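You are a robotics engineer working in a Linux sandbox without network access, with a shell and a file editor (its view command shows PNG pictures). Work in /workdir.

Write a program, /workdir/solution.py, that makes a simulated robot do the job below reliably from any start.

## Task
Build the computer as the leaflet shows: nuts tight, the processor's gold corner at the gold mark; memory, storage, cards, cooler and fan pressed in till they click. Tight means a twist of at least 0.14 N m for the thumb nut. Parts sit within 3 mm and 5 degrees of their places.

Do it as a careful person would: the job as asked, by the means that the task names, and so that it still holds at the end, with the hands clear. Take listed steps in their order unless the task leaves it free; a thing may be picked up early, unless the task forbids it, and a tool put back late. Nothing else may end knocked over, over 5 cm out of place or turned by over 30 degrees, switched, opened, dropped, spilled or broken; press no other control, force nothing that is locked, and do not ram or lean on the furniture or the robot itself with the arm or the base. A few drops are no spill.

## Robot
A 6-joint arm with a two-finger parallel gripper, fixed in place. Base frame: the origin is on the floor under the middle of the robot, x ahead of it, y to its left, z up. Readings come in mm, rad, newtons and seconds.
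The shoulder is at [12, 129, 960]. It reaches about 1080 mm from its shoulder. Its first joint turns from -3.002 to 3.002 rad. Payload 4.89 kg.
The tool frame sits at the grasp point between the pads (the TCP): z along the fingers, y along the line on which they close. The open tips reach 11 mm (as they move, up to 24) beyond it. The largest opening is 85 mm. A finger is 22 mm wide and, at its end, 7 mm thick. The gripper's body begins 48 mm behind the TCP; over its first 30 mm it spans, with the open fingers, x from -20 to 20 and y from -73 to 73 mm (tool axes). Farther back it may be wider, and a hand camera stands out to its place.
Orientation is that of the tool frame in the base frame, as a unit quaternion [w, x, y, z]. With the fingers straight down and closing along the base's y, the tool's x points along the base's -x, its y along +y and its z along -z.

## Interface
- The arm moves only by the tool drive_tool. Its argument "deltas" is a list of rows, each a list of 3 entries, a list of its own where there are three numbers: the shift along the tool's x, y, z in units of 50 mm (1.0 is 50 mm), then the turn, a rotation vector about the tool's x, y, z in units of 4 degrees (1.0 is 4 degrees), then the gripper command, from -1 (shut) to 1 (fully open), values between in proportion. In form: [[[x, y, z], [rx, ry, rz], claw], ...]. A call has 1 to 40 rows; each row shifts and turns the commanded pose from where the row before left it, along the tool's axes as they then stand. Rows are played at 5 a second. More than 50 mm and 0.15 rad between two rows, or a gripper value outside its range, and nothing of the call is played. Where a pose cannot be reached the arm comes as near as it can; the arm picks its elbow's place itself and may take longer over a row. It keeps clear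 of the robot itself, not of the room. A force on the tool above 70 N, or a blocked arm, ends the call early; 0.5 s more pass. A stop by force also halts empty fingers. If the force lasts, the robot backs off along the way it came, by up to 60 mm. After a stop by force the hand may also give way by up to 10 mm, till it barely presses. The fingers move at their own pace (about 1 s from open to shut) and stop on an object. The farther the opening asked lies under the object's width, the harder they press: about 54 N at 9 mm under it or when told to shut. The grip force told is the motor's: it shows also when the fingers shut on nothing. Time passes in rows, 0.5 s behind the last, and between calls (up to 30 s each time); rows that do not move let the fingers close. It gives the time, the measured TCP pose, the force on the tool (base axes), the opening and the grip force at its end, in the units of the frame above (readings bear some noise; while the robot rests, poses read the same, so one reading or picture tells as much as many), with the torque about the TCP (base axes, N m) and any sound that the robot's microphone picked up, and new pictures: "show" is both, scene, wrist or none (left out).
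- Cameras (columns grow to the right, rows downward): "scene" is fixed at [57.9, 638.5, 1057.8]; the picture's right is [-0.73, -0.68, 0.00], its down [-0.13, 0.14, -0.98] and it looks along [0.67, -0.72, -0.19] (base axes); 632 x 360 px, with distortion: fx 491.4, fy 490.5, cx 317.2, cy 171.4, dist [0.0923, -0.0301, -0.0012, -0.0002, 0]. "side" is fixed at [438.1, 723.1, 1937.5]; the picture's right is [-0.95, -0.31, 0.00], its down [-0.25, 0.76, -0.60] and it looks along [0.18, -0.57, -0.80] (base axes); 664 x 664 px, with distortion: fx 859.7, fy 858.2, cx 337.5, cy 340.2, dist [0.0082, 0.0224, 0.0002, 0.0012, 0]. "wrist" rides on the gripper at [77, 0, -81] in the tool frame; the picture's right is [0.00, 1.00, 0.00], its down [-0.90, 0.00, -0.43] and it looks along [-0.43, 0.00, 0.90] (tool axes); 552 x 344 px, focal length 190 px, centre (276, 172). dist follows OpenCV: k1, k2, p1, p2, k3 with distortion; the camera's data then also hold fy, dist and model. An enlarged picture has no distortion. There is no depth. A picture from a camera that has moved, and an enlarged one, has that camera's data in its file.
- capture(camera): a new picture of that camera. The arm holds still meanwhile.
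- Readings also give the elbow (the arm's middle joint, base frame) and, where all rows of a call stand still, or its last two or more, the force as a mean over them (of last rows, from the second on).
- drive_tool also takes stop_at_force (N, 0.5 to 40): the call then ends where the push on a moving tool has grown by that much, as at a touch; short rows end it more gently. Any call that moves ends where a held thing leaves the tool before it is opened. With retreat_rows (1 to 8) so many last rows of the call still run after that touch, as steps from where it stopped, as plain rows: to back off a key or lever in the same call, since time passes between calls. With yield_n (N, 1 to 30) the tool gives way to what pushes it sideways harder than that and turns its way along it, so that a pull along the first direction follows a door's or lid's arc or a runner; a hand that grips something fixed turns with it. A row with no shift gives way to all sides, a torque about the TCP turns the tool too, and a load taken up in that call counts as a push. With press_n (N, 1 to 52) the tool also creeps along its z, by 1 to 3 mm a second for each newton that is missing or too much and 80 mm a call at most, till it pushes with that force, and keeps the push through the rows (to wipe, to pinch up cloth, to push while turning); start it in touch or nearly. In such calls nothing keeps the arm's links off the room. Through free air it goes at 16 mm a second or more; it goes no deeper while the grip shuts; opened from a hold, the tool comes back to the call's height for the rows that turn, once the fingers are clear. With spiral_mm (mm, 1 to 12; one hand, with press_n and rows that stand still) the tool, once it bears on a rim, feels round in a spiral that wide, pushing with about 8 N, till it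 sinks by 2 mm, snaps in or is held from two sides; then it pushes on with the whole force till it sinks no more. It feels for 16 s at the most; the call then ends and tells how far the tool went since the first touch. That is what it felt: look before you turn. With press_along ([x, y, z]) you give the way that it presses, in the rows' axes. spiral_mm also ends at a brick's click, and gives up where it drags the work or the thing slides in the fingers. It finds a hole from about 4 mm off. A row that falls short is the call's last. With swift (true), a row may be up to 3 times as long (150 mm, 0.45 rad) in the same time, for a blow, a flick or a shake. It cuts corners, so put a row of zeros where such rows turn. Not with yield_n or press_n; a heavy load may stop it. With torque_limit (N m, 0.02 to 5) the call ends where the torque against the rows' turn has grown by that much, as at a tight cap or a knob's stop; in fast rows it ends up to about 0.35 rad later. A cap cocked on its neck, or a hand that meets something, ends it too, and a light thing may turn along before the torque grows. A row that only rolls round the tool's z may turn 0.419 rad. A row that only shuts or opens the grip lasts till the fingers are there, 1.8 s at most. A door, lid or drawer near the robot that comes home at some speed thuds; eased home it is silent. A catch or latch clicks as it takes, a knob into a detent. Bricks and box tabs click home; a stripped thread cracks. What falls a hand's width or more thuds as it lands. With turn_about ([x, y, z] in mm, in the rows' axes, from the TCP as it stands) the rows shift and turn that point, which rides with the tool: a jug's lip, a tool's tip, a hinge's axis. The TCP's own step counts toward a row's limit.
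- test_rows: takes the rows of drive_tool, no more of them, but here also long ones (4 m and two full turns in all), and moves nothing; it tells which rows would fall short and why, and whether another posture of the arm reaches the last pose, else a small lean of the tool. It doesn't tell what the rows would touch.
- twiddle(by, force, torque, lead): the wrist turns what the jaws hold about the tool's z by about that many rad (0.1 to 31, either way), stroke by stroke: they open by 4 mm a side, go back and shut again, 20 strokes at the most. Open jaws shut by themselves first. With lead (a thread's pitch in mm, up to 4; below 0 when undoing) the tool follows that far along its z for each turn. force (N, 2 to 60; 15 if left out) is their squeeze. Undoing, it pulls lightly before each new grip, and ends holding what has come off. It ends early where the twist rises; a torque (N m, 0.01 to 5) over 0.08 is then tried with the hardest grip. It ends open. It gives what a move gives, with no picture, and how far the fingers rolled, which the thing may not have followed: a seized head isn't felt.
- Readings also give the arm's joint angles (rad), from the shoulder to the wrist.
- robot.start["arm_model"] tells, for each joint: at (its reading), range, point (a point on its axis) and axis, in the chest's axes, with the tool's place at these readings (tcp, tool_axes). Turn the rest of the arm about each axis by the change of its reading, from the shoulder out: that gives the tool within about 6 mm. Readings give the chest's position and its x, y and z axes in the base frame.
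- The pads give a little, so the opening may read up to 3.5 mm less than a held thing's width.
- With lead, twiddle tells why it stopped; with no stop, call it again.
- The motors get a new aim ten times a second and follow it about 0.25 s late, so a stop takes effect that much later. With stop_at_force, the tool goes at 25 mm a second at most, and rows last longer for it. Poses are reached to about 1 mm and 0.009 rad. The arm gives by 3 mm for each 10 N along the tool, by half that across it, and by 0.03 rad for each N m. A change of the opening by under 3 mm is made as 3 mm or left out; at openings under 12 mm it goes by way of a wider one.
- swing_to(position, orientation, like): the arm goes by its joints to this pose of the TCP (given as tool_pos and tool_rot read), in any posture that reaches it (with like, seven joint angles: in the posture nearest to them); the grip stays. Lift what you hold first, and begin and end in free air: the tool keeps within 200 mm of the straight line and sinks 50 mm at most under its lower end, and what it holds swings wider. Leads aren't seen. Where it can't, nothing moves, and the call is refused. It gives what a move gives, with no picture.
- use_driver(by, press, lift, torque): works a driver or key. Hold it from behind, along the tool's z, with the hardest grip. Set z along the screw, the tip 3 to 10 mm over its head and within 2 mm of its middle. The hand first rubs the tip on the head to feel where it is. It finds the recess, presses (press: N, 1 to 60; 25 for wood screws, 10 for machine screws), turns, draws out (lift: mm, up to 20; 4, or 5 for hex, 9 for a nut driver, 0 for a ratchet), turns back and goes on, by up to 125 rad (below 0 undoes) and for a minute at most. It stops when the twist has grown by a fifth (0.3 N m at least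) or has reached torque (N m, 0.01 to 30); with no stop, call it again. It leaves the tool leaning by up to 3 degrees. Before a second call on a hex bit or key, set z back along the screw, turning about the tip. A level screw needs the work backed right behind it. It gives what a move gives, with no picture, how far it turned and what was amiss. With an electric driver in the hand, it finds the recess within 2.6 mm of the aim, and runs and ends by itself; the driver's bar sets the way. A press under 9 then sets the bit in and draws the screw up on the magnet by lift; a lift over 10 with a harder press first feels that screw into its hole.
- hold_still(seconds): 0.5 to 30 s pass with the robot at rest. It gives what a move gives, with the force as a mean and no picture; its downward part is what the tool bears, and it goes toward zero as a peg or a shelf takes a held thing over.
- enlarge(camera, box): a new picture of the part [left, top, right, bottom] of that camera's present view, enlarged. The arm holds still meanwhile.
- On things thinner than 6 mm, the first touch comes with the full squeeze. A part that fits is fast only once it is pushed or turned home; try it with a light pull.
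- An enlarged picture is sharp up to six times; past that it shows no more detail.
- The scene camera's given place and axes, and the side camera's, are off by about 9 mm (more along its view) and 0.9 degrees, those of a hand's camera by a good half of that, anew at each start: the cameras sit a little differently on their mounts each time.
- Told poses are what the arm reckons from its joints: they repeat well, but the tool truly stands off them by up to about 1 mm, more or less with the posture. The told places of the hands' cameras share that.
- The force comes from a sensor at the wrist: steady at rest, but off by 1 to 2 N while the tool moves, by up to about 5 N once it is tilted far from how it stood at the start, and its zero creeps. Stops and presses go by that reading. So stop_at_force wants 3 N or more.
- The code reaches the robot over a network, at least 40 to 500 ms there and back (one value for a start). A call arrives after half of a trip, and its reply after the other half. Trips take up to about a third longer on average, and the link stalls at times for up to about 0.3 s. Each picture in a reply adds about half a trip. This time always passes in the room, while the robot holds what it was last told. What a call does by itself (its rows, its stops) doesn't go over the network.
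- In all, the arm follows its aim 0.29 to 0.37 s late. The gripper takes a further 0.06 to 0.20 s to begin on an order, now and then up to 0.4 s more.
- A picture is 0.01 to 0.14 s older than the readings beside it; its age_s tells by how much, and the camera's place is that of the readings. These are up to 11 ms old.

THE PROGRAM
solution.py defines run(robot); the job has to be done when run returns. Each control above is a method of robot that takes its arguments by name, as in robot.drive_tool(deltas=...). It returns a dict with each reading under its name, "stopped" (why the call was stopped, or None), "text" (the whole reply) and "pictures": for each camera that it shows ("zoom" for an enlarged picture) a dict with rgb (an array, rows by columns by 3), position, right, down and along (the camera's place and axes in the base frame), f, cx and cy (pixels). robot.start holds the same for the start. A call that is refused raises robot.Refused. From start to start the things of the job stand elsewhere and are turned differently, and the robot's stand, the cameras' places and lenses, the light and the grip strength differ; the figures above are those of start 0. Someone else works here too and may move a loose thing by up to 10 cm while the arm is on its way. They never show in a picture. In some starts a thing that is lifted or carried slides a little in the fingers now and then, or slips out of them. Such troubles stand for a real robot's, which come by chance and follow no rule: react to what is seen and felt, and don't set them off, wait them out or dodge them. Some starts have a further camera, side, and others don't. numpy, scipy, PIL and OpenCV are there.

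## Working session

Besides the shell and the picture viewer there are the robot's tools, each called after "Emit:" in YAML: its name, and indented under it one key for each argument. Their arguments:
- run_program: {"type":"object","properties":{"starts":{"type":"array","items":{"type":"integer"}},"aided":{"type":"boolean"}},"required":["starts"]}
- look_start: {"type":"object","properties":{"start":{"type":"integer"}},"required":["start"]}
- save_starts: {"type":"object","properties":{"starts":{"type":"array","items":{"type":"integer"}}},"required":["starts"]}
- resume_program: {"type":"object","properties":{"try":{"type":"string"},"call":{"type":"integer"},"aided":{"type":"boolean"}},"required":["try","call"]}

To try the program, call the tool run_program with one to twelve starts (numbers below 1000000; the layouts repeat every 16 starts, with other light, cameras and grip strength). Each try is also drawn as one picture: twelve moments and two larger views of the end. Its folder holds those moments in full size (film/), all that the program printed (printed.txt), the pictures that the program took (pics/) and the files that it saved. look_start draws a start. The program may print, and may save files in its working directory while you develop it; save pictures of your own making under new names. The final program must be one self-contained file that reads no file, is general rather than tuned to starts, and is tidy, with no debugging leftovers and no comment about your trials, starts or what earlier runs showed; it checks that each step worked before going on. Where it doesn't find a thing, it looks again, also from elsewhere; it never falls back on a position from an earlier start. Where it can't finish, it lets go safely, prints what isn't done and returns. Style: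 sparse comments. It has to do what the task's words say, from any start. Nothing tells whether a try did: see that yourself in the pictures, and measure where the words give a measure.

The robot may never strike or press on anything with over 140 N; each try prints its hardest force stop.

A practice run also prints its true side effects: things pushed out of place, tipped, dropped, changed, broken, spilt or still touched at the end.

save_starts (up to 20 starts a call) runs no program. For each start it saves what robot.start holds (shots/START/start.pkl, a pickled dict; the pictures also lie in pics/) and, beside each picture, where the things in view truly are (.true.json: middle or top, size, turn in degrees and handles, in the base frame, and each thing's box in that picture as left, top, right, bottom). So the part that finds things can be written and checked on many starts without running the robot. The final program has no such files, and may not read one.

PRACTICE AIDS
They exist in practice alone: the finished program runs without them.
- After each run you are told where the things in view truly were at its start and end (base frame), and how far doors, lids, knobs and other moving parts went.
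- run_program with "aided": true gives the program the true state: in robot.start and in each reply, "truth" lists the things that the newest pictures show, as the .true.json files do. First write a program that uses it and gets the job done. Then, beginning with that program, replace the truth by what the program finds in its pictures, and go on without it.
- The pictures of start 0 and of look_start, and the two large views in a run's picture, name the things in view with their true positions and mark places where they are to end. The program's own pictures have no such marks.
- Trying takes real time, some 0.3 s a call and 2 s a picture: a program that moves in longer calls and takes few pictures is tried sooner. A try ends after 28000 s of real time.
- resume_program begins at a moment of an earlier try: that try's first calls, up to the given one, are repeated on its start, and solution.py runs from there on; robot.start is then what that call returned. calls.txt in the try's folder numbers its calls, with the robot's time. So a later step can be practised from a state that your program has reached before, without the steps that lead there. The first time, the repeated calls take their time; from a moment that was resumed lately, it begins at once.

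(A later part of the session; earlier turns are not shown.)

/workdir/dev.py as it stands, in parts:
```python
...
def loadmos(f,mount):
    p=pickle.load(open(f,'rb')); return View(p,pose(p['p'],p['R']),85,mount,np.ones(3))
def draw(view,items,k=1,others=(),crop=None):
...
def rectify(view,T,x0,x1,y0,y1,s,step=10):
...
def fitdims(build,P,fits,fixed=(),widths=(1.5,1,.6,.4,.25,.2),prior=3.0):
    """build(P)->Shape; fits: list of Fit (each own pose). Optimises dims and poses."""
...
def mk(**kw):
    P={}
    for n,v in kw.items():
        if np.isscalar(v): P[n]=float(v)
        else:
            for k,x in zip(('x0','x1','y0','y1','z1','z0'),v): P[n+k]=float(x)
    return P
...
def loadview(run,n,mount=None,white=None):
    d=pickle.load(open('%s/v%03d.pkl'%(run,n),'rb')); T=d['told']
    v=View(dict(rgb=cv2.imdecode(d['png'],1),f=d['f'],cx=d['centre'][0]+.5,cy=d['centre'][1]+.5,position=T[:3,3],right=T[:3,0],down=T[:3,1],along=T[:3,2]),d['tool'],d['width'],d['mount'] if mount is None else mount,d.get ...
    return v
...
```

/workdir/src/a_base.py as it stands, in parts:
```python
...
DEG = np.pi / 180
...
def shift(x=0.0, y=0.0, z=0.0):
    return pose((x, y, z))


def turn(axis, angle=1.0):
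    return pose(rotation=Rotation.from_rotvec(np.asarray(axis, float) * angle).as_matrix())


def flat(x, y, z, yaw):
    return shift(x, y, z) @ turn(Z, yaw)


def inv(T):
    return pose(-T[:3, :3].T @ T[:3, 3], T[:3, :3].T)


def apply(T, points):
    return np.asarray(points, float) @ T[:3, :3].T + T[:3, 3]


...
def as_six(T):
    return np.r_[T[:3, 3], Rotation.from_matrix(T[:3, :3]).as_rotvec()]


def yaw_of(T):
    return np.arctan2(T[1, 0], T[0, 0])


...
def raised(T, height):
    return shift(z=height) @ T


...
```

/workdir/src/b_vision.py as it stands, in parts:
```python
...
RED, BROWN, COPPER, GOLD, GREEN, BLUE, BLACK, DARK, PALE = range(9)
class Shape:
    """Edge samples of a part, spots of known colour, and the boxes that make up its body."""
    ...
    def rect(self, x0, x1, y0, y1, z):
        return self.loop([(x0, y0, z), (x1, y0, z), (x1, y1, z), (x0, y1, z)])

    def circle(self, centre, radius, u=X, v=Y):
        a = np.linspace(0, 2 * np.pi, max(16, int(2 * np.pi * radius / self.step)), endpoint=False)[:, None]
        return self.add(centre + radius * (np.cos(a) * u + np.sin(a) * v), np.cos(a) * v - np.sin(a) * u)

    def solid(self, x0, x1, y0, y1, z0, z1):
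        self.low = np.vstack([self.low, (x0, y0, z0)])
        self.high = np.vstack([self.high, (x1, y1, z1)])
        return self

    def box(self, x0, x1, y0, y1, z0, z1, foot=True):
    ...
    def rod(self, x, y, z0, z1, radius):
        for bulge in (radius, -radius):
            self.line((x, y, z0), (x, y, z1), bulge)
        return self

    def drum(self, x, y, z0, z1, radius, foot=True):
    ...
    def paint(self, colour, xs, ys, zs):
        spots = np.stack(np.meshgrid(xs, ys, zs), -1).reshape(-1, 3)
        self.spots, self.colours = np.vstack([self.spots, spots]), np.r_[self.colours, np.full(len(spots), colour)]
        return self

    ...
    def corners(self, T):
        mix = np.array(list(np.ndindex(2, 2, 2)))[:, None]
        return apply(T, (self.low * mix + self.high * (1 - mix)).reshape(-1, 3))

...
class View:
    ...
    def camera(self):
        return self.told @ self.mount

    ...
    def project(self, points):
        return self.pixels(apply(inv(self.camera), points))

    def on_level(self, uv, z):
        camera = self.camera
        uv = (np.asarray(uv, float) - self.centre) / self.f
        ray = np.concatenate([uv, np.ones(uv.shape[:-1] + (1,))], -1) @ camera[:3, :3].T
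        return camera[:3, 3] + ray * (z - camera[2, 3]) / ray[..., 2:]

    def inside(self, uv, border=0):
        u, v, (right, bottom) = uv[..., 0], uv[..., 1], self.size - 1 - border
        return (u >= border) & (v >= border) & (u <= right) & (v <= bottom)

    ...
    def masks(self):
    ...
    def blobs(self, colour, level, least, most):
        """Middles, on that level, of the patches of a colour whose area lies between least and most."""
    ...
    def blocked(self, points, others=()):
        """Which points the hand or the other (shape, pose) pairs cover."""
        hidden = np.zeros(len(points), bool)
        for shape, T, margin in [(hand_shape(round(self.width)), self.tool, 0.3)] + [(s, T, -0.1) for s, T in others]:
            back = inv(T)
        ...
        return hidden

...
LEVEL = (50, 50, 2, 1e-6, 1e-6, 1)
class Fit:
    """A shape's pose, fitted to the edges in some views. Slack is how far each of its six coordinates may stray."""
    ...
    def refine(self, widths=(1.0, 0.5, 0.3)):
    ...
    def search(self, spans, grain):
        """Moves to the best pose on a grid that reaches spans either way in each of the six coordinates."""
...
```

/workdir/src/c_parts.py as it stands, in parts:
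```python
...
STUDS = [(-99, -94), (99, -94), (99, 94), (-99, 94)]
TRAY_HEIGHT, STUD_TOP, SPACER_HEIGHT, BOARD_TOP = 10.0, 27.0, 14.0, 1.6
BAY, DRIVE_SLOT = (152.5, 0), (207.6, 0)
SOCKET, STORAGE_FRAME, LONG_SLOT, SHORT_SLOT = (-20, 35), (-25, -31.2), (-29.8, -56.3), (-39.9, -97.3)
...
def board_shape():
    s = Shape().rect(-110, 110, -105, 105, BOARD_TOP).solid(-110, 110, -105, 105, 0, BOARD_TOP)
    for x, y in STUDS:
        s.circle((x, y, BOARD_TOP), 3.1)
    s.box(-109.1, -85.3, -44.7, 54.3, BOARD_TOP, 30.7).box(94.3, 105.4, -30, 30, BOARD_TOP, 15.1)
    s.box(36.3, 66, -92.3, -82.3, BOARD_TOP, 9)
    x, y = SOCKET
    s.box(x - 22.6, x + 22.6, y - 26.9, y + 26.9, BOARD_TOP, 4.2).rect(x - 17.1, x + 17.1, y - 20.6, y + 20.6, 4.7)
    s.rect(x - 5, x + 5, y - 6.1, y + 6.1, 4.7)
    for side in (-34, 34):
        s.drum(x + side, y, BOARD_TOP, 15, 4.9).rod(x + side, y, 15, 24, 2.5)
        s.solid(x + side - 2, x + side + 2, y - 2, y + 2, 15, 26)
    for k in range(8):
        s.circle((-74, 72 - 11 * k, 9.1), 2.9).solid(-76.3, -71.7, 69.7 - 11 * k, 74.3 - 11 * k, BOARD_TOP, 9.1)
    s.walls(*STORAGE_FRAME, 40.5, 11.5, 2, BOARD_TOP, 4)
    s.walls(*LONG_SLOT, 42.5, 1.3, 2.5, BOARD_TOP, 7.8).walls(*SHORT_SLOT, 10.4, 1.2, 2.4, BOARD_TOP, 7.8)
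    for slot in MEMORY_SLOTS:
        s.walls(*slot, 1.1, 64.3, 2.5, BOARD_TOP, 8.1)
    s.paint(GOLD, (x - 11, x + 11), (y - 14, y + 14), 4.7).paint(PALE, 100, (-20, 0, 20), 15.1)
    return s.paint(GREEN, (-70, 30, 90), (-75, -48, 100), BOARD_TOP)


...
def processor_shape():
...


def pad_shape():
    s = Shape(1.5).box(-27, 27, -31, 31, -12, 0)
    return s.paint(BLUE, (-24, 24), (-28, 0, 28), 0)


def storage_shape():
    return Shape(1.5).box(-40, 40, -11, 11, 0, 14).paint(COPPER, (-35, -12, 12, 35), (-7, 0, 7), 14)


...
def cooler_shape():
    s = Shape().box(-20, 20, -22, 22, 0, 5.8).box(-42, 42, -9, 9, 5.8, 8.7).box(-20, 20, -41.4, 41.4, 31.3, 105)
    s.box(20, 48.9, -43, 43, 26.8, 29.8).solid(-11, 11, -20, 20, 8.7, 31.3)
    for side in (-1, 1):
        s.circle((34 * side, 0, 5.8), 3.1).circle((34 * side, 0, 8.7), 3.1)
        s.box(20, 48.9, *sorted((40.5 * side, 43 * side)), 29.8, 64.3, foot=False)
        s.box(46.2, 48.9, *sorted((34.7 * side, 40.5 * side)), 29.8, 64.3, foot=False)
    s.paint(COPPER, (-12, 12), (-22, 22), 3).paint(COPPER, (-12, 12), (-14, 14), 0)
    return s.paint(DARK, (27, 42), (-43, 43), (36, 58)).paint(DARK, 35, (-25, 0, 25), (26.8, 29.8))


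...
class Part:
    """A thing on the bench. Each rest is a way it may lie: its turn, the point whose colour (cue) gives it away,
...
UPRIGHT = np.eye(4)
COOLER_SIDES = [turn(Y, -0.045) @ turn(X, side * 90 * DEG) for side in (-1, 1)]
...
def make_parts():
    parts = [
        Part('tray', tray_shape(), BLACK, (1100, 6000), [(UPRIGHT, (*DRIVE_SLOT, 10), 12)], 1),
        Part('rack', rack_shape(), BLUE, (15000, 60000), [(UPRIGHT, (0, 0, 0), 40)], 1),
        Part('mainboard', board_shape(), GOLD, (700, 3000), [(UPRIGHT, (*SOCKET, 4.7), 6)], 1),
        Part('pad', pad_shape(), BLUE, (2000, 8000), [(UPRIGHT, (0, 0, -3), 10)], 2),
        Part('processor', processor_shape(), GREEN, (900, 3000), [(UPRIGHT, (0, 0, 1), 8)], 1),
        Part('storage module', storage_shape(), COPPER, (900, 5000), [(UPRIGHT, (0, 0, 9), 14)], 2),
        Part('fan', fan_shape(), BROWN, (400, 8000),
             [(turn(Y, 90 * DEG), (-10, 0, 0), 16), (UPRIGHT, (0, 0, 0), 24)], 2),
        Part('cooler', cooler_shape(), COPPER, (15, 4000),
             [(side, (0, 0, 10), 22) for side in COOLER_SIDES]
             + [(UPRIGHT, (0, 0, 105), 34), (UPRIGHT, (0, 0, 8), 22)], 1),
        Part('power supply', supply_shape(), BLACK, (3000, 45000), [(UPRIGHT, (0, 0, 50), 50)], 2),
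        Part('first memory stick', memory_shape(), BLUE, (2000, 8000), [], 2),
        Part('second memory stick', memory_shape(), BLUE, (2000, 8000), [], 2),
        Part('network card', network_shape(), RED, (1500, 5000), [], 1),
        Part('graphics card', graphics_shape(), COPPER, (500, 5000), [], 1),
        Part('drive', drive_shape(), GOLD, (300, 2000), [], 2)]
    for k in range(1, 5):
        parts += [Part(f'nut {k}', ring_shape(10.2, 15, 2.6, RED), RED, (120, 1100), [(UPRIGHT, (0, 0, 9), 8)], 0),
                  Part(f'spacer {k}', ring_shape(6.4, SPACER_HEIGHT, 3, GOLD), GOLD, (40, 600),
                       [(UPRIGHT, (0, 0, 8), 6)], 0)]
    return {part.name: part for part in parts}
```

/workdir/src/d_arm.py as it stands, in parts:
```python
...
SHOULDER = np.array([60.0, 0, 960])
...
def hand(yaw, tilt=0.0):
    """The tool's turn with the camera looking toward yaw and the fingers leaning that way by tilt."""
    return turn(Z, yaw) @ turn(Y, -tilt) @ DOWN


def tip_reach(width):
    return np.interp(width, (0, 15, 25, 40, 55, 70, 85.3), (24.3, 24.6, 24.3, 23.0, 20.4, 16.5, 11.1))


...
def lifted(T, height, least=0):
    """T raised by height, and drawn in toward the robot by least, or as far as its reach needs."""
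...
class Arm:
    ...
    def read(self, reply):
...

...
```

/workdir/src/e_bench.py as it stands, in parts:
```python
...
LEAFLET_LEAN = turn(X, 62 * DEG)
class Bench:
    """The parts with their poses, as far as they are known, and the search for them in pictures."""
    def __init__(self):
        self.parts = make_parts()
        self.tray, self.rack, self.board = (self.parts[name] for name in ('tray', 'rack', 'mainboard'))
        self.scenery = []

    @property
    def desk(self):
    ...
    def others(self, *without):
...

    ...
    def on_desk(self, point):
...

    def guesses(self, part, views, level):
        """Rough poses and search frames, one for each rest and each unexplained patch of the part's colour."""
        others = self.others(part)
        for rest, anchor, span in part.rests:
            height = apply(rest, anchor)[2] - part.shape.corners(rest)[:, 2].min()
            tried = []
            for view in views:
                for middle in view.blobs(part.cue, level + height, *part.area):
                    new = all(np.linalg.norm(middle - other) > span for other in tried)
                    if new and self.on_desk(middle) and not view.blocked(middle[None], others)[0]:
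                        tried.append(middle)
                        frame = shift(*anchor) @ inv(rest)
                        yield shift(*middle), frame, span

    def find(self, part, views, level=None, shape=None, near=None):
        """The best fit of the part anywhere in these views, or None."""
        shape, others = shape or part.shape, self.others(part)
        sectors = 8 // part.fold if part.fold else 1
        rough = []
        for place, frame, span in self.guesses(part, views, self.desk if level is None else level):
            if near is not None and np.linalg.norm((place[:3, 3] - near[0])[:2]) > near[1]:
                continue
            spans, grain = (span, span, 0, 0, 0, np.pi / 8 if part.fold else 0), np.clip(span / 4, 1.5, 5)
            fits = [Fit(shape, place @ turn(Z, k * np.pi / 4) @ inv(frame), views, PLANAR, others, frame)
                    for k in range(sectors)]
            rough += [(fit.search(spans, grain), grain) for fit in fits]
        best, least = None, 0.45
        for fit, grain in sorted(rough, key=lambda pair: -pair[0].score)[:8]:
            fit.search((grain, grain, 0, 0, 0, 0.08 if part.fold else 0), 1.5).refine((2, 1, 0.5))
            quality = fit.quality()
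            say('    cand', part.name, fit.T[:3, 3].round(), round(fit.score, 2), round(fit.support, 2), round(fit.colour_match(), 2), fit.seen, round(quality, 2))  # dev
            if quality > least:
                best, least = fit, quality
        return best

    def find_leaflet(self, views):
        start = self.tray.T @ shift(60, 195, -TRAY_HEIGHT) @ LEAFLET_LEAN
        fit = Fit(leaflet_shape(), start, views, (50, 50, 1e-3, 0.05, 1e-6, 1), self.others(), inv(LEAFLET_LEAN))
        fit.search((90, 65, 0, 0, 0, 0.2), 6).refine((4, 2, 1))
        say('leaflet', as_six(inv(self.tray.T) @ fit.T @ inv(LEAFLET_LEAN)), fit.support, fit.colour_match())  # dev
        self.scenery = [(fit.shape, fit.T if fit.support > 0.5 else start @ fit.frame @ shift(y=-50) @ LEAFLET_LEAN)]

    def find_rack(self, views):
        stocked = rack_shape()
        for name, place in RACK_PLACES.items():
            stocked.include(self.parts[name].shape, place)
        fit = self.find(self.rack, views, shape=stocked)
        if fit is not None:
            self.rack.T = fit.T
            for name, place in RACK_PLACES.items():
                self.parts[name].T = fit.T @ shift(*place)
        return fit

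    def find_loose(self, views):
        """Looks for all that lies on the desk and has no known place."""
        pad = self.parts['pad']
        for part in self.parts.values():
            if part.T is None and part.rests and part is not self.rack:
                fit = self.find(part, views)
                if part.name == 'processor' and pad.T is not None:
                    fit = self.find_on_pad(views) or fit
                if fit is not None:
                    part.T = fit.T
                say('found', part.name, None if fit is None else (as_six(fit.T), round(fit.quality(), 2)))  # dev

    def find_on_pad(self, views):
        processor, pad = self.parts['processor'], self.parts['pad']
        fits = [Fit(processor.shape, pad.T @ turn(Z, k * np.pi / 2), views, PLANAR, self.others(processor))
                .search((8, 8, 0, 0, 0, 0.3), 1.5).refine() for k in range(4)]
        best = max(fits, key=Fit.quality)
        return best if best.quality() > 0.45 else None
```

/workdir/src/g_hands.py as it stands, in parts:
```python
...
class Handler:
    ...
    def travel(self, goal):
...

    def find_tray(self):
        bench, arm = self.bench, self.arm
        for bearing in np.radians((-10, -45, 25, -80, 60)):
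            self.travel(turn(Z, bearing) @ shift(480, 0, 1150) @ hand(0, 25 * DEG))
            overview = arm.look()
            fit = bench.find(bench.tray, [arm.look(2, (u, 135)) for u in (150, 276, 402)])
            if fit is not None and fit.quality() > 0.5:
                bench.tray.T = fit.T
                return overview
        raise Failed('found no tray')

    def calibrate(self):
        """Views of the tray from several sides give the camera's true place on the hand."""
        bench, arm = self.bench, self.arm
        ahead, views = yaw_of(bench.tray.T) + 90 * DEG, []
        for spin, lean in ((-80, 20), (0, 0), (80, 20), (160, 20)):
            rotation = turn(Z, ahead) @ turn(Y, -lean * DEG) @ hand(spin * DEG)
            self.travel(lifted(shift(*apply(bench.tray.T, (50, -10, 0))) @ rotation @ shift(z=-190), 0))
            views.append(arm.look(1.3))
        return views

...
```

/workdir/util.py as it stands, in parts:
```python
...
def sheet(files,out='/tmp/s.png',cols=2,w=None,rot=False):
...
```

```bash
cd /workdir; python3 - <<'E'
from dev import *
run='runs/008_start2'; cp=pickle.load(open(run+'/cp025.pkl','rb')); m,w=cp['arm']['mount'],cp['arm']['white']; P=make_parts()
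print(w)
ims=[draw(loadview(run,n,m,w),[(P[k].shape,T) for k,(T,f) in cp['parts'].items() if T is not None and k in('cooler','fan')]) for n in(21,24)]
ims+=[draw(loadview(run,n,m,w),[(P[k].shape,cp['parts'][k][0])]) for n,k in((27,'storage module'),(31,'storage module'),(33,'mainboard'),(37,'mainboard'))]
sheet(ims,cols=2,w=552)
E
grep "cand.*cooler\|cand.*pad\|cand.*proc" runs/008_start2/log.txt
```

```text
[0.93 1.   1.06]
    cand pad [ 835. -520.  751.] 0.48 0.18 0.61 565 0.14
    cand pad [ 842. -513.  751.] 0.45 0.21 0.59 444 0.16
    cand pad [ 827. -524.  751.] 0.4 0.26 0.43 674 0.17
    cand pad [ 835. -504.  751.] 0.39 0.27 0.44 635 0.18
    cand processor [947. 384. 739.] 0.72 0.44 0.45 417 0.29
    cand processor [947. 389. 739.] 0.72 0.4 0.62 358 0.32
    cand processor [948. 383. 739.] 0.69 0.43 0.5 379 0.3
    cand processor [948. 383. 739.] 0.68 0.4 0.55 377 0.3
    cand processor [1152. -423.  739.] 0.66 0.54 0.31 373 0.3
    cand processor [947. 384. 739.] 0.64 0.44 0.41 417 0.28
    cand processor [1146. -433.  739.] 0.69 0.49 0.19 465 0.21
    cand processor [948. 383. 739.] 0.64 0.4 0.45 378 0.27
    cand cooler [1137. -429.  739.] 0.8 0.46 0.94 460 0.45
    cand cooler [1129. -407.  739.] 0.83 0.63 0.72 318 0.4
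    cand cooler [685. 191. 739.] 0.71 0.43 0.96 1488 0.42
    cand cooler [1132. -433.  739.] 0.8 0.48 0.85 610 0.44
    cand cooler [686. 187. 739.] 0.73 0.48 0.95 1495 0.47
    cand cooler [680.  95. 739.] 0.56 0.25 0.64 1598 0.2
    cand cooler [1108. -413.  739.] 0.75 0.47 0.77 335 0.33
    cand cooler [686. 197. 739.] 0.67 0.42 0.86 1295 0.39
```

View /tmp/s.png

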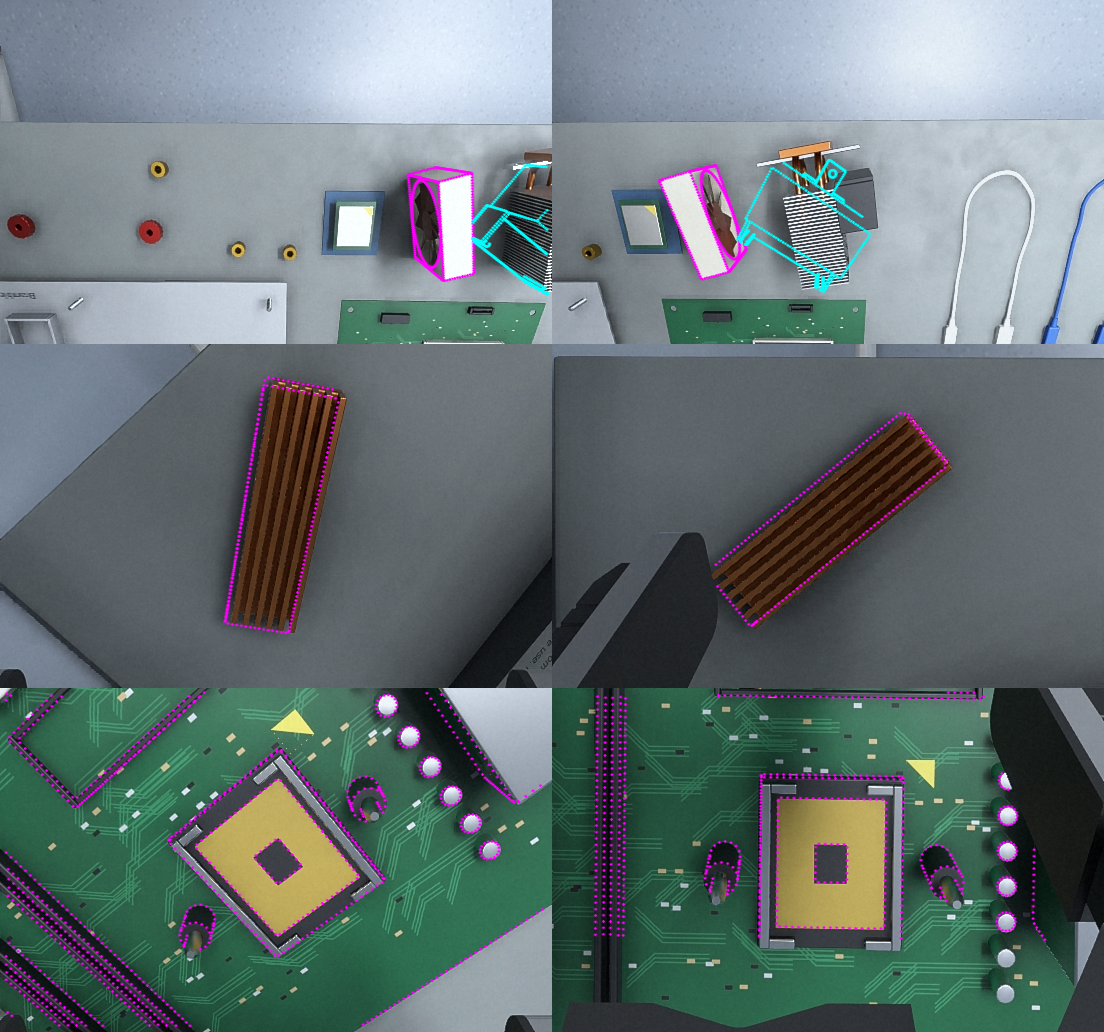

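```bash
cd /workdir; python3 - <<'E'
from dev import *
run='runs/008_start2'; cp=pickle.load(open(run+'/cp025.pkl','rb')); m,w=cp['arm']['mount'],cp['arm']['white']; P=make_parts()
V=[loadview(run,n,m,w) for n in(27,29,31)]
T=cp['parts']['storage module'][0]
def build(Q):
    s=Shape(1.5).box(-Q['L'],Q['L'],-Q['W'],Q['W'],0,Q['h0'])
    for k in range(-2,3): s.box(-Q['l'],Q['l'],k*Q['p']-Q['t'],k*Q['p']+Q['t'],Q['h0'],Q['h'],foot=False)
    return s
Q=mk(L=40,W=11,h0=7,l=39,p=4.7,t=1.2,h=14)
f=Fit(build(Q),T,V,LEVEL).search((4,4,0,0,0,.05),.7).refine(); print(as_six(f.T),f.support)
ims=[rectify(V[0],f.T@shift(z=14),-50,50,-25,25,5.5),rectify(V[2],f.T@shift(z=14),-50,50,-25,25,5.5)]
ims+=[cv2.resize(V[1].rgb[60:300,80:480],(550,330))]
ims+=[cv2.resize(V[0].rgb[20:100,230:380],(550,293),interpolation=cv2.INTER_CUBIC)]
m9,tr=pickle.load(open('cal/s9.pkl','rb')); b=pickle.load(open('cal/b9.pkl','rb'))
ims+=[rectify(loadview('runs/007_start9',8,m9),b['cooler']@shift(z=105),-55,55,-50,50,3.3)]
ims+=[rectify(loadview(run,21,m,w),cp['parts']['tray'][0]@shift(-181,-170,2),-55,55,-50,50,3.3)]
sheet(ims,cols=2,w=450)
E
```

```text
[ 670.51 -593.92  738.64    0.      0.      2.26] 0.5347962193450669
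```

View /tmp/s.png

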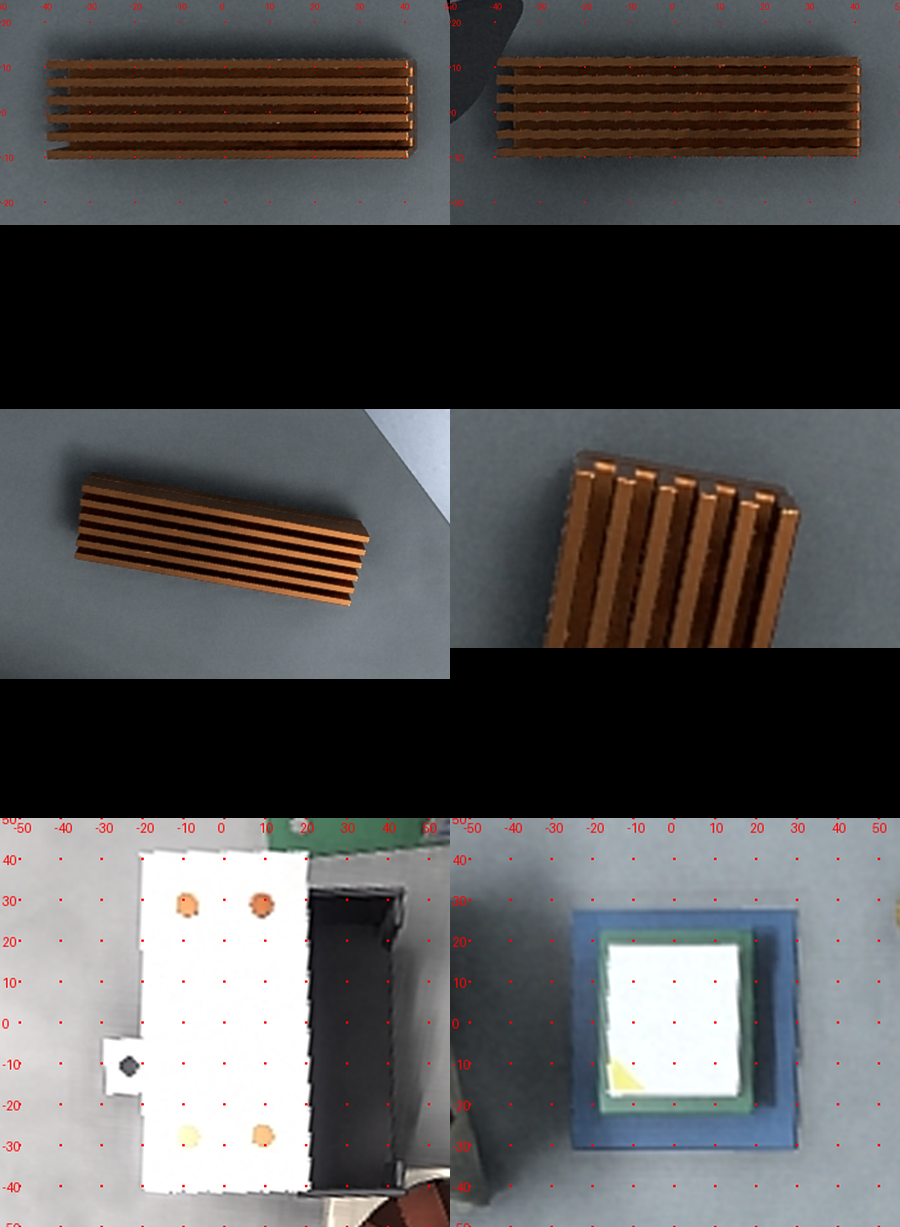

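```bash
cd /workdir; python3 - <<'E'
from dev import *
mount,_=pickle.load(open('/tmp/cal10.pkl','rb'))
T=flat(552,175,752,-90*DEG); ims=[]
for f in sorted(glob.glob('runs/004_start10/*.pkl')):
    v=loadmos(f,mount); uv=v.project(T[None,:3,3])[0]; d=np.linalg.norm(v.camera[:3,3]-T[:3,3])
    if v.inside(uv,30) and not v.blocked(T[None,:3,3])[0]:
        print(f,uv,v.f/d,apply(inv(T),v.camera[:3,3]))
        r=int(50*v.f/d); u0,v0=uv.astype(int); ims.append(v.rgb[max(0,v0-r):v0+r,max(0,u0-r):u0+r])
sheet(ims[:6],cols=3,w=300)
E
```

```text
runs/004_start10/fanA.pkl [436.82 565.43] 3.5414527710348365 [-152.2  -106.74  193.83]
runs/004_start10/fanB.pkl [708.2 401. ] 4.029570764496185 [ 71.89 111.88 195.  ]
```

View /tmp/s.png

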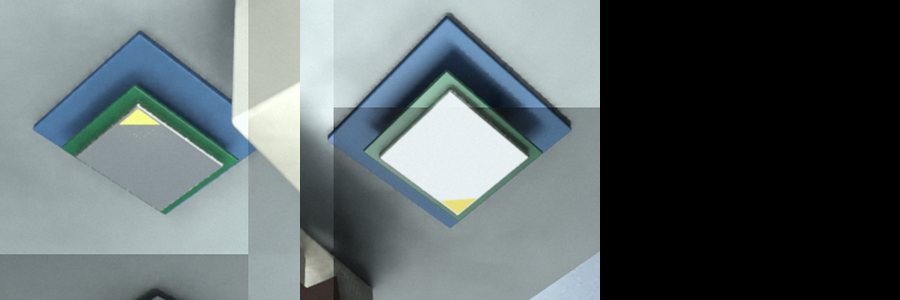

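```bash
cd /workdir; python3 - <<'E'
from dev import *
mount,_=pickle.load(open('/tmp/cal10.pkl','rb'))
V=[loadmos('runs/004_start10/fan%s.pkl'%k,mount) for k in 'AB']
f=Fit(processor_shape(),flat(552,175,752,-90*DEG),V,LEVEL).search((3,3,2,0,0,.03),.7).refine(); print(as_six(f.T),f.support)
g=Fit(Shape(1.5).box(-28,28,-30,30,0,2),raised(f.T,-12),V,(1,1,.05,1e-6,1e-6,.01),[(f.shape,f.T)])
Q=fitdims(lambda Q:Shape(1.5).box(-Q['a'],Q['a'],-Q['b'],Q['b'],0,Q['h']),mk(a=28,b=30,h=2),[g],widths=(3,2,1,.5,.3)); print(as_six(inv(f.T)@g.T),g.refine().support)
run='runs/008_start2'; cp=pickle.load(open(run+'/cp025.pkl','rb')); m,w=cp['arm']['mount'],cp['arm']['white']
V=[loadview(run,n,m,w) for n in(27,29,31)]
def build(Q):
    s=Shape(1.5).box(-Q['L'],Q['L'],-Q['W'],Q['W'],0,Q['h0'])
    for k in np.arange(6)-2.5: s.box(-Q['l'],Q['l'],k*Q['p']-Q['t'],k*Q['p']+Q['t'],Q['h0'],Q['h'],foot=False)
    return s
Q=mk(L=40,W=11,h0=7,l=40,p=4,t=1,h=14)
f=Fit(build(Q),flat(670.51,-593.92,739.5,2.26)@shift(0.5,1,0),V,LEVEL).search((1.5,1,1,0,0,.02),.4).refine((.5,.3)); print(as_six(f.T),f.support)
Q=fitdims(build,Q,[f],widths=(.6,.4,.3,.2)); print(as_six(f.T),f.refine((.3,)).support)
# socket rails
V=[loadview(run,n,m,w) for n in(33,35,37)]
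fb=Fit(board_shape(),cp['parts']['mainboard'][0],V,LEVEL).refine(); print(as_six(fb.T),fb.support)
S=fb.T@shift(*SOCKET,0)
def rails(Q):
    s=Shape(1)
    for k in(-1,1):
        s.box(*sorted((k*Q['xi'],k*Q['xo'])),-Q['yo'],Q['yo'],4.2,Q['h'],foot=False)
        for j in(-1,1): s.box(*sorted((k*Q['xg'],k*Q['xi'])),*sorted((j*Q['yi'],j*Q['yo'])),4.2,Q['h'],foot=False)
    return s
Q=mk(xi=19.5,xo=22.3,yo=26,yi=23.2,xg=12,h=7)
g=Fit(rails(Q),S,V,(.3,.3,.01,1e-6,1e-6,1e-3)); Q=fitdims(rails,Q,[g],widths=(1,.6,.4,.3,.2)); print(as_six(inv(S)@g.T),g.refine((.3,)).support)
sheet([draw(v,[(g.shape,g.T)],2,crop=20) for v in V],cols=3,w=360)
E
```

```text
[551.96 174.39 752.83   0.    -0.    -1.57] 0.835651964531938
a=27.89 b=30.23 h=1.61
[ -0.31   0.05 -11.97  -0.    -0.    -0.  ] 0.8988434671400173
[ 669.35 -594.1   738.93   -0.     -0.      2.26] 0.9686675761116911
L=39.76 W=10.73 h0=5.81? l=39.84 p=4.01 t=0.99 h=13.87?
[ 669.17 -594.1   739.31    0.      0.      2.26] 0.9408171144262825
[885.61 130.26 739.91   0.     0.    -1.58] 0.8923572229560887
xi=19.36 xo=21.99 yo=25.74 yi=22.95 xg=11.25 h=6.56
[-0.07  0.14 -0.    0.   -0.    0.  ] 0.8879691758353649
```

View /tmp/s.png

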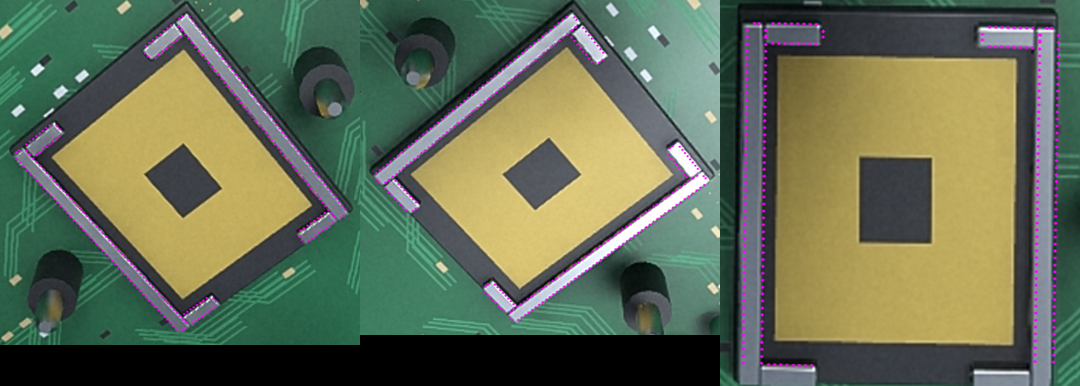

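```bash
cd /workdir
python3 - <<'E'
p='/workdir/src/c_parts.py'; s=open(p).read()
s=s.replace("""    s.rect(x - 5, x + 5, y - 6.1, y + 6.1, 4.7)
    for side in (-34, 34):
        s.drum(x + side, y, BOARD_TOP, 15, 4.9).rod(x + side, y, 15, 24, 2.5)
        s.solid(x + side - 2, x + side + 2, y - 2, y + 2, 15, 26)
""","""    s.rect(x - 5, x + 5, y - 6.1, y + 6.1, 4.7)
    for side in (-1, 1):
        s.box(*sorted((x + 19.3 * side, x + 22 * side)), y - 25.7, y + 25.7, 4.2, 6.6, foot=False)
        for end in (y - 25.7, y + 23):
            s.box(*sorted((x + 11.3 * side, x + 19.3 * side)), end, end + 2.7, 4.2, 6.6, foot=False)
        post = x + 34 * side
        s.drum(post, y, BOARD_TOP, 15, 4.9).rod(post, y, 15, 24, 2.5).solid(post - 2, post + 2, y - 2, y + 2, 15, 26)
""")
s=s.replace("""    s = Shape(1.5).box(-27, 27, -31, 31, -12, 0)
    return s.paint(BLUE, (-24, 24), (-28, 0, 28), 0)
""","""    return Shape(1.5).box(-28, 28, -30.2, 30.2, 0, 1.8).paint(BLUE, (-25, 25), (-27, 0, 27), 1.8)
""")
s=s.replace("""    return Shape(1.5).box(-40, 40, -11, 11, 0, 14).paint(COPPER, (-35, -12, 12, 35), (-7, 0, 7), 14)
""","""    s = Shape(2.5).box(-39.9, 39.9, -10.9, 10.9, 0, 6).paint(COPPER, (-35, -12, 12, 35), (-6, -2, 2, 6), 14)
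    for y in range(-10, 11, 4):
        s.box(-39.9, 39.9, y - 1, y + 1, 6, 14, foot=False)
    return s
""")
s=s.replace("""    s.paint(COPPER, (-12, 12), (-22, 22), 3).paint(COPPER, (-12, 12), (-14, 14), 0)
""","""        s.circle((9, 28.5 * side, 105), 3).circle((-9, 28.5 * side, 105), 3)
    s.paint(COPPER, (-12, 0, 12), (-22, 22), 3).paint(COPPER, (-12, 12), (-14, 14), 0)
    s.paint(COPPER, (-9, 9), (-28.5, 28.5), 105)
""")
s=s.replace("Part('pad', pad_shape(), BLUE, (2000, 8000), [(UPRIGHT, (0, 0, -3), 10)], 2),","Part('pad', pad_shape(), BLUE, (1500, 8000), [(UPRIGHT, (0, 0, 2), 10)], 2),")
s=s.replace("Part('processor', processor_shape(), GREEN, (900, 3000), [(UPRIGHT, (0, 0, 1), 8)], 1),","Part('processor', processor_shape(), GOLD, (15, 150), [(UPRIGHT, (-12.5, -15, 4.2), 5)], 1),")
s=s.replace("+ [(UPRIGHT, (0, 0, 105), 34), (UPRIGHT, (0, 0, 8), 22)], 1),","+ [(UPRIGHT, (9, 28.5, 105), 6), (UPRIGHT, (0, 0, 8), 22)], 1),")
s=s.replace("TRAY_HEIGHT, STUD_TOP, SPACER_HEIGHT, BOARD_TOP = 10.0, 27.0, 14.0, 1.6","TRAY_HEIGHT, STUD_TOP, SPACER_HEIGHT, BOARD_TOP, PAD_HEIGHT = 10.0, 27.0, 14.0, 1.6, 12.0")
open(p,'w').write(s)
p='/workdir/src/e_bench.py'; s=open(p).read()
s=s.replace("pad.T @ turn(Z, k * np.pi / 2), views","pad.T @ flat(0, 0, PAD_HEIGHT, k * np.pi / 2), views")
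s=s.replace("""        start = self.tray.T @ shift(60, 195, -TRAY_HEIGHT) @ LEAFLET_LEAN
""","""        self.scenery = []
        start = self.tray.T @ shift(60, 195, -TRAY_HEIGHT) @ LEAFLET_LEAN
""").replace("fit.search((90, 65, 0, 0, 0, 0.2), 6)","fit.search((140, 65, 0, 0, 0, 0.2), 7)")
open(p,'w').write(s)
E
cat > /tmp/t2.py <<'E'
from dev import *
import dev
dev.say=print
run='runs/008_start2'; cp=pickle.load(open(run+'/cp025.pkl','rb')); m,w=cp['arm']['mount'],cp['arm']['white']
V=[loadview(run,n,m,w) for n in(15,16,18,19,21,22,24,25)]
b=Bench(); b.tray.T=cp['parts']['tray'][0]
t=time.time(); b.find_leaflet([loadview(run,2,m,w)]+V); print(time.time()-t)
f=b.find_rack(V); print(time.time()-t)
for n in('mainboard','fan','storage module'): b.parts[n].T=cp['parts'][n][0]
for n in('pad','cooler'):
    print([(g[0][:3,3].round(),g[2]) for g in b.guesses(b.parts[n],V,b.desk)])
    f=b.find(b.parts[n],V); print(time.time()-t)
sheet([V[6].masks[COPPER].astype(np.uint8)*255,V[6].masks[BLUE].astype(np.uint8)*255],cols=2,w=400)
E
python3 - < /tmp/t2.py
```

```text
leaflet [140.38 194.19 -10.    -0.08   0.     0.16] 0.8552450665171704 0.9516129032258065
0.382565975189209
    cand rack [ 906. -515.  742.] 0.98 0.79 0.89 5746 0.75
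    cand rack [ 915. -519.  742.] 0.57 0.34 0.48 5810 0.24
    cand rack [ 915. -527.  742.] 0.58 0.35 0.55 5424 0.26
    cand rack [ 926. -518.  742.] 0.49 0.36 0.22 4926 0.17
    cand rack [ 907. -497.  742.] 0.48 0.31 0.26 5804 0.16
    cand rack [ 920. -499.  742.] 0.49 0.34 0.28 5571 0.18
    cand rack [ 920. -501.  742.] 0.49 0.27 0.36 5577 0.16
    cand rack [ 907. -499.  742.] 0.5 0.29 0.36 5920 0.17
4.091557264328003
[]
4.100516319274902
[(array([ 770., -438.,  781.]), 22), (array([ 667., -591.,  781.]), 22), (array([1093., -423.,  781.]), 22), (array([ 690., -610.,  781.]), 22), (array([673.,  73., 781.]), 22), (array([660., 165., 781.]), 22), (array([721., -19., 781.]), 22), (array([ 770., -438.,  781.]), 22), (array([ 667., -591.,  781.]), 22), (array([1093., -423.,  781.]), 22), (array([ 690., -610.,  781.]), 22), (array([673.,  73., 781.]), 22), (array([660., 165., 781.]), 22), (array([721., -19., 781.]), 22), (array([ 661., -583.,  844.]), 6), (array([1014., -444.,  844.]), 6), (array([1003., -449.,  844.]), 6), (array([ 935., -522.,  844.]), 6), (array([ 680., -600.,  844.]), 6), (array([1020., -319.,  844.]), 6), (array([1013., -400.,  844.]), 6), (array([1003., -401.,  844.]), 6), (array([ 998., -167.,  844.]), 6), (array([ 934., -450.,  844.]), 6), (array([687.,  68., 844.]), 6), (array([666.,  52., 844.]), 6), (array([655., 129., 844.]), 6), (array([653., 141., 844.]), 6), (array([639., 129., 844.]), 6), (array([ 999., -130.,  844.]), 6), (array([693., 124., 844.]), 6), (array([677., 116., 844.]), 6), (array([648., 187., 844.]), 6), (array([ 782., -427.,  747.]), 22), (array([ 695., -616.,  747.]), 22), (array([729., -31., 747.]), 22), (array([662., 185., 747.]), 22)]
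    cand cooler [635. 184. 781.] 0.98 0.82 0.92 1014 0.79
    cand cooler [679. 194. 739.] 0.64 0.51 0.61 1392 0.4
    cand cooler [670. 154. 739.] 0.59 0.34 0.57 1252 0.26
    cand cooler [673. 148. 781.] 0.54 0.41 0.55 1776 0.3
    cand cooler [671. 175. 739.] 0.6 0.37 0.67 1375 0.31
    cand cooler [672. 100. 781.] 0.61 0.21 0.81 1507 0.19
    cand cooler [635. 180. 781.] 0.75 0.6 0.73 1211 0.51
    cand cooler [688. 182. 739.] 0.55 0.37 0.45 1304 0.25
27.69106960296631
```

```bash
cd /workdir; python3 - <<'E'
p='/workdir/src/c_parts.py'; s=open(p).read()
s=s.replace("BLUE, (1500, 8000), [(UPRIGHT, (0, 0, 2), 10)], 2),","BLUE, (300, 8000), [(UPRIGHT, (0, 0, 2), 14)], 2),")
a=s.index("        Part('cooler', cooler_shape()"); b=s.index("        Part('power supply'")
cool=s[a:b]; s=s[:a]+s[b:]
s=s.replace("    return {part.name: part for part in parts}","""    parts.append(Part('cooler', cooler_shape(), COPPER, (15, 4000),
                      [(side, (0, 0, 10), 22) for side in COOLER_SIDES]
                      + [(UPRIGHT, (9, 28.5, 105), 6), (UPRIGHT, (0, 0, 8), 22)], 1))
    return {part.name: part for part in parts}""")
open(p,'w').write(s)
p='/workdir/src/e_bench.py'; s=open(p).read()
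a=s.index("    def guesses"); b=s.index("    def find(self")
s=s[:a]+'''    def guesses(self, part, views, level):
        """Rough poses and search frames, one for each rest and each unexplained patch of the part's colour."""
        grounds = self.tray, self.rack, self.board, self.parts['pad']
        standing, all_others = self.others(part, *grounds), self.others(part)
        for rest, anchor, span in part.rests:
            height = apply(rest, anchor)[2] - part.shape.corners(rest)[:, 2].min()
            tried = []
            for view in views:
                for middle in view.blobs(part.cue, level + height, *part.area):
                    if not self.on_desk(middle) or any(np.linalg.norm(middle - other) < span for other in tried):
                        continue
                    behind = view.on_level(view.project(middle[None]), level)
                    if not view.blocked(middle[None], all_others)[0] and not view.blocked(behind, standing)[0]:
                        tried.append(middle)
                        yield shift(*middle), shift(*anchor) @ inv(rest), span

'''+s[b:]
a=s.index("                fit = self.find(part, views)\n"); b=s.index("                if fit is not None:\n                    part.T")
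s=s[:a]+'''                fit = self.find_on_pad(views) if part.name == 'processor' and pad.T is not None else None
                fit = fit or self.find(part, views)
'''+s[b:]
open(p,'w').write(s)
p='/workdir/src/g_hands.py'; s=open(p).read()
s=s.replace("""        ahead, views = yaw_of(bench.tray.T) + 90 * DEG, []
        for spin, lean in ((-80, 20), (0, 0), (80, 20), (160, 20)):
            rotation = turn(Z, ahead) @ turn(Y, -lean * DEG) @ hand(spin * DEG)
            self.travel(lifted(shift(*apply(bench.tray.T, (50, -10, 0))) @ rotation @ shift(z=-190), 0))
""","""        middle, views = apply(bench.tray.T, (50, -10, 0)), []
        for spin, lean in ((140, 20), (70, 20), (0, 0), (-90, 20)):
            rotation = turn(Z, bearing(middle)) @ turn(Y, -lean * DEG) @ hand(spin * DEG)
            self.travel(lifted(shift(*middle) @ rotation @ shift(z=-190), 0))
""").replace("""        for bearing in np.radians((-10, -45, 25, -80, 60)):
            self.travel(turn(Z, bearing) @""","""        for way in np.radians((-10, -45, 25, -80, 60)):
            self.travel(turn(Z, way) @""")
open(p,'w').write(s)
p='/workdir/src/d_arm.py'; s=open(p).read()
s=s.replace("def tip_reach(width):","""def bearing(point):
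    return np.arctan2(point[1] - SHOULDER[1], point[0] - SHOULDER[0])


def tip_reach(width):""")
open(p,'w').write(s)
E
cat > /tmp/t2.py <<'E'
from dev import *
import dev
dev.say=lambda *a: print(*a) if 'cand' not in a[0] else None
run='runs/008_start2'; cp=pickle.load(open(run+'/cp025.pkl','rb')); m,w=cp['arm']['mount'],cp['arm']['white']
V=[loadview(run,n,m,w) for n in(15,16,18,19,21,22,24,25)]
b=Bench(); b.tray.T=cp['parts']['tray'][0]
t=time.time(); b.find_leaflet([loadview(run,2,m,w)]+V); print(time.time()-t)
f=b.find_rack(V); print(time.time()-t)
b.find_loose(V); print(time.time()-t)
E
python3 - < /tmp/t2.py
```

```text
leaflet [140.38 194.19 -10.    -0.08   0.     0.16] 0.8552450665171704 0.9516129032258065
0.3579714298248291
3.936936140060425
found mainboard (array([886.01, 130.1 , 738.84,   0.  ,   0.  ,  -1.58]), np.float64(0.83))
found pad (array([701.22,  24.16, 738.84,   0.  ,  -0.  ,   1.57]), np.float64(0.81))
found processor (array([701.31,  25.05, 750.84,   0.  ,   0.  ,  -1.57]), np.float64(0.79))
found storage module (array([ 669.85, -594.64,  738.84,   -0.  ,    0.  ,    2.26]), np.float64(0.9))
found fan (array([692.45,  95.35, 778.54,  -0.  ,   0.  ,   1.82]), np.float64(0.57))
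found power supply (array([ 766.28, -541.31,  738.84,   -0.  ,    0.  ,    0.38]), np.float64(0.95))
found nut 1 (array([ 707.81, -170.63,  738.84,   -0.  ,   -0.  ,    0.29]), np.float64(0.77))
found spacer 1 (array([727.56, -35.6 , 738.84,  -0.  ,  -0.  ,  -0.84]), np.float64(0.97))
found nut 2 (array([ 729.02, -366.83,  738.84,   -0.  ,   -0.  ,   -0.18]), np.float64(0.74))
found spacer 2 (array([724.74, -86.52, 738.84,   0.  ,  -0.  ,   0.26]), np.float64(0.95))
found nut 3 (array([ 703.6 , -295.22,  738.84,   -0.  ,   -0.  ,    0.14]), np.float64(0.71))
found spacer 3 (array([ 779.57, -429.85,  738.84,   -0.  ,   -0.  ,   -0.37]), np.float64(0.91))
found nut 4 (array([ 729.46, -430.52,  738.84,   -0.  ,    0.  ,    0.19]), np.float64(0.7))
found spacer 4 (array([ 653.15, -155.6 ,  738.84,    0.  ,   -0.  ,    0.26]), np.float64(0.79))
found cooler (array([635.01, 183.8 , 781.09,   1.17,   1.3 ,   1.36]), np.float64(0.79))
28.879292011260986
```

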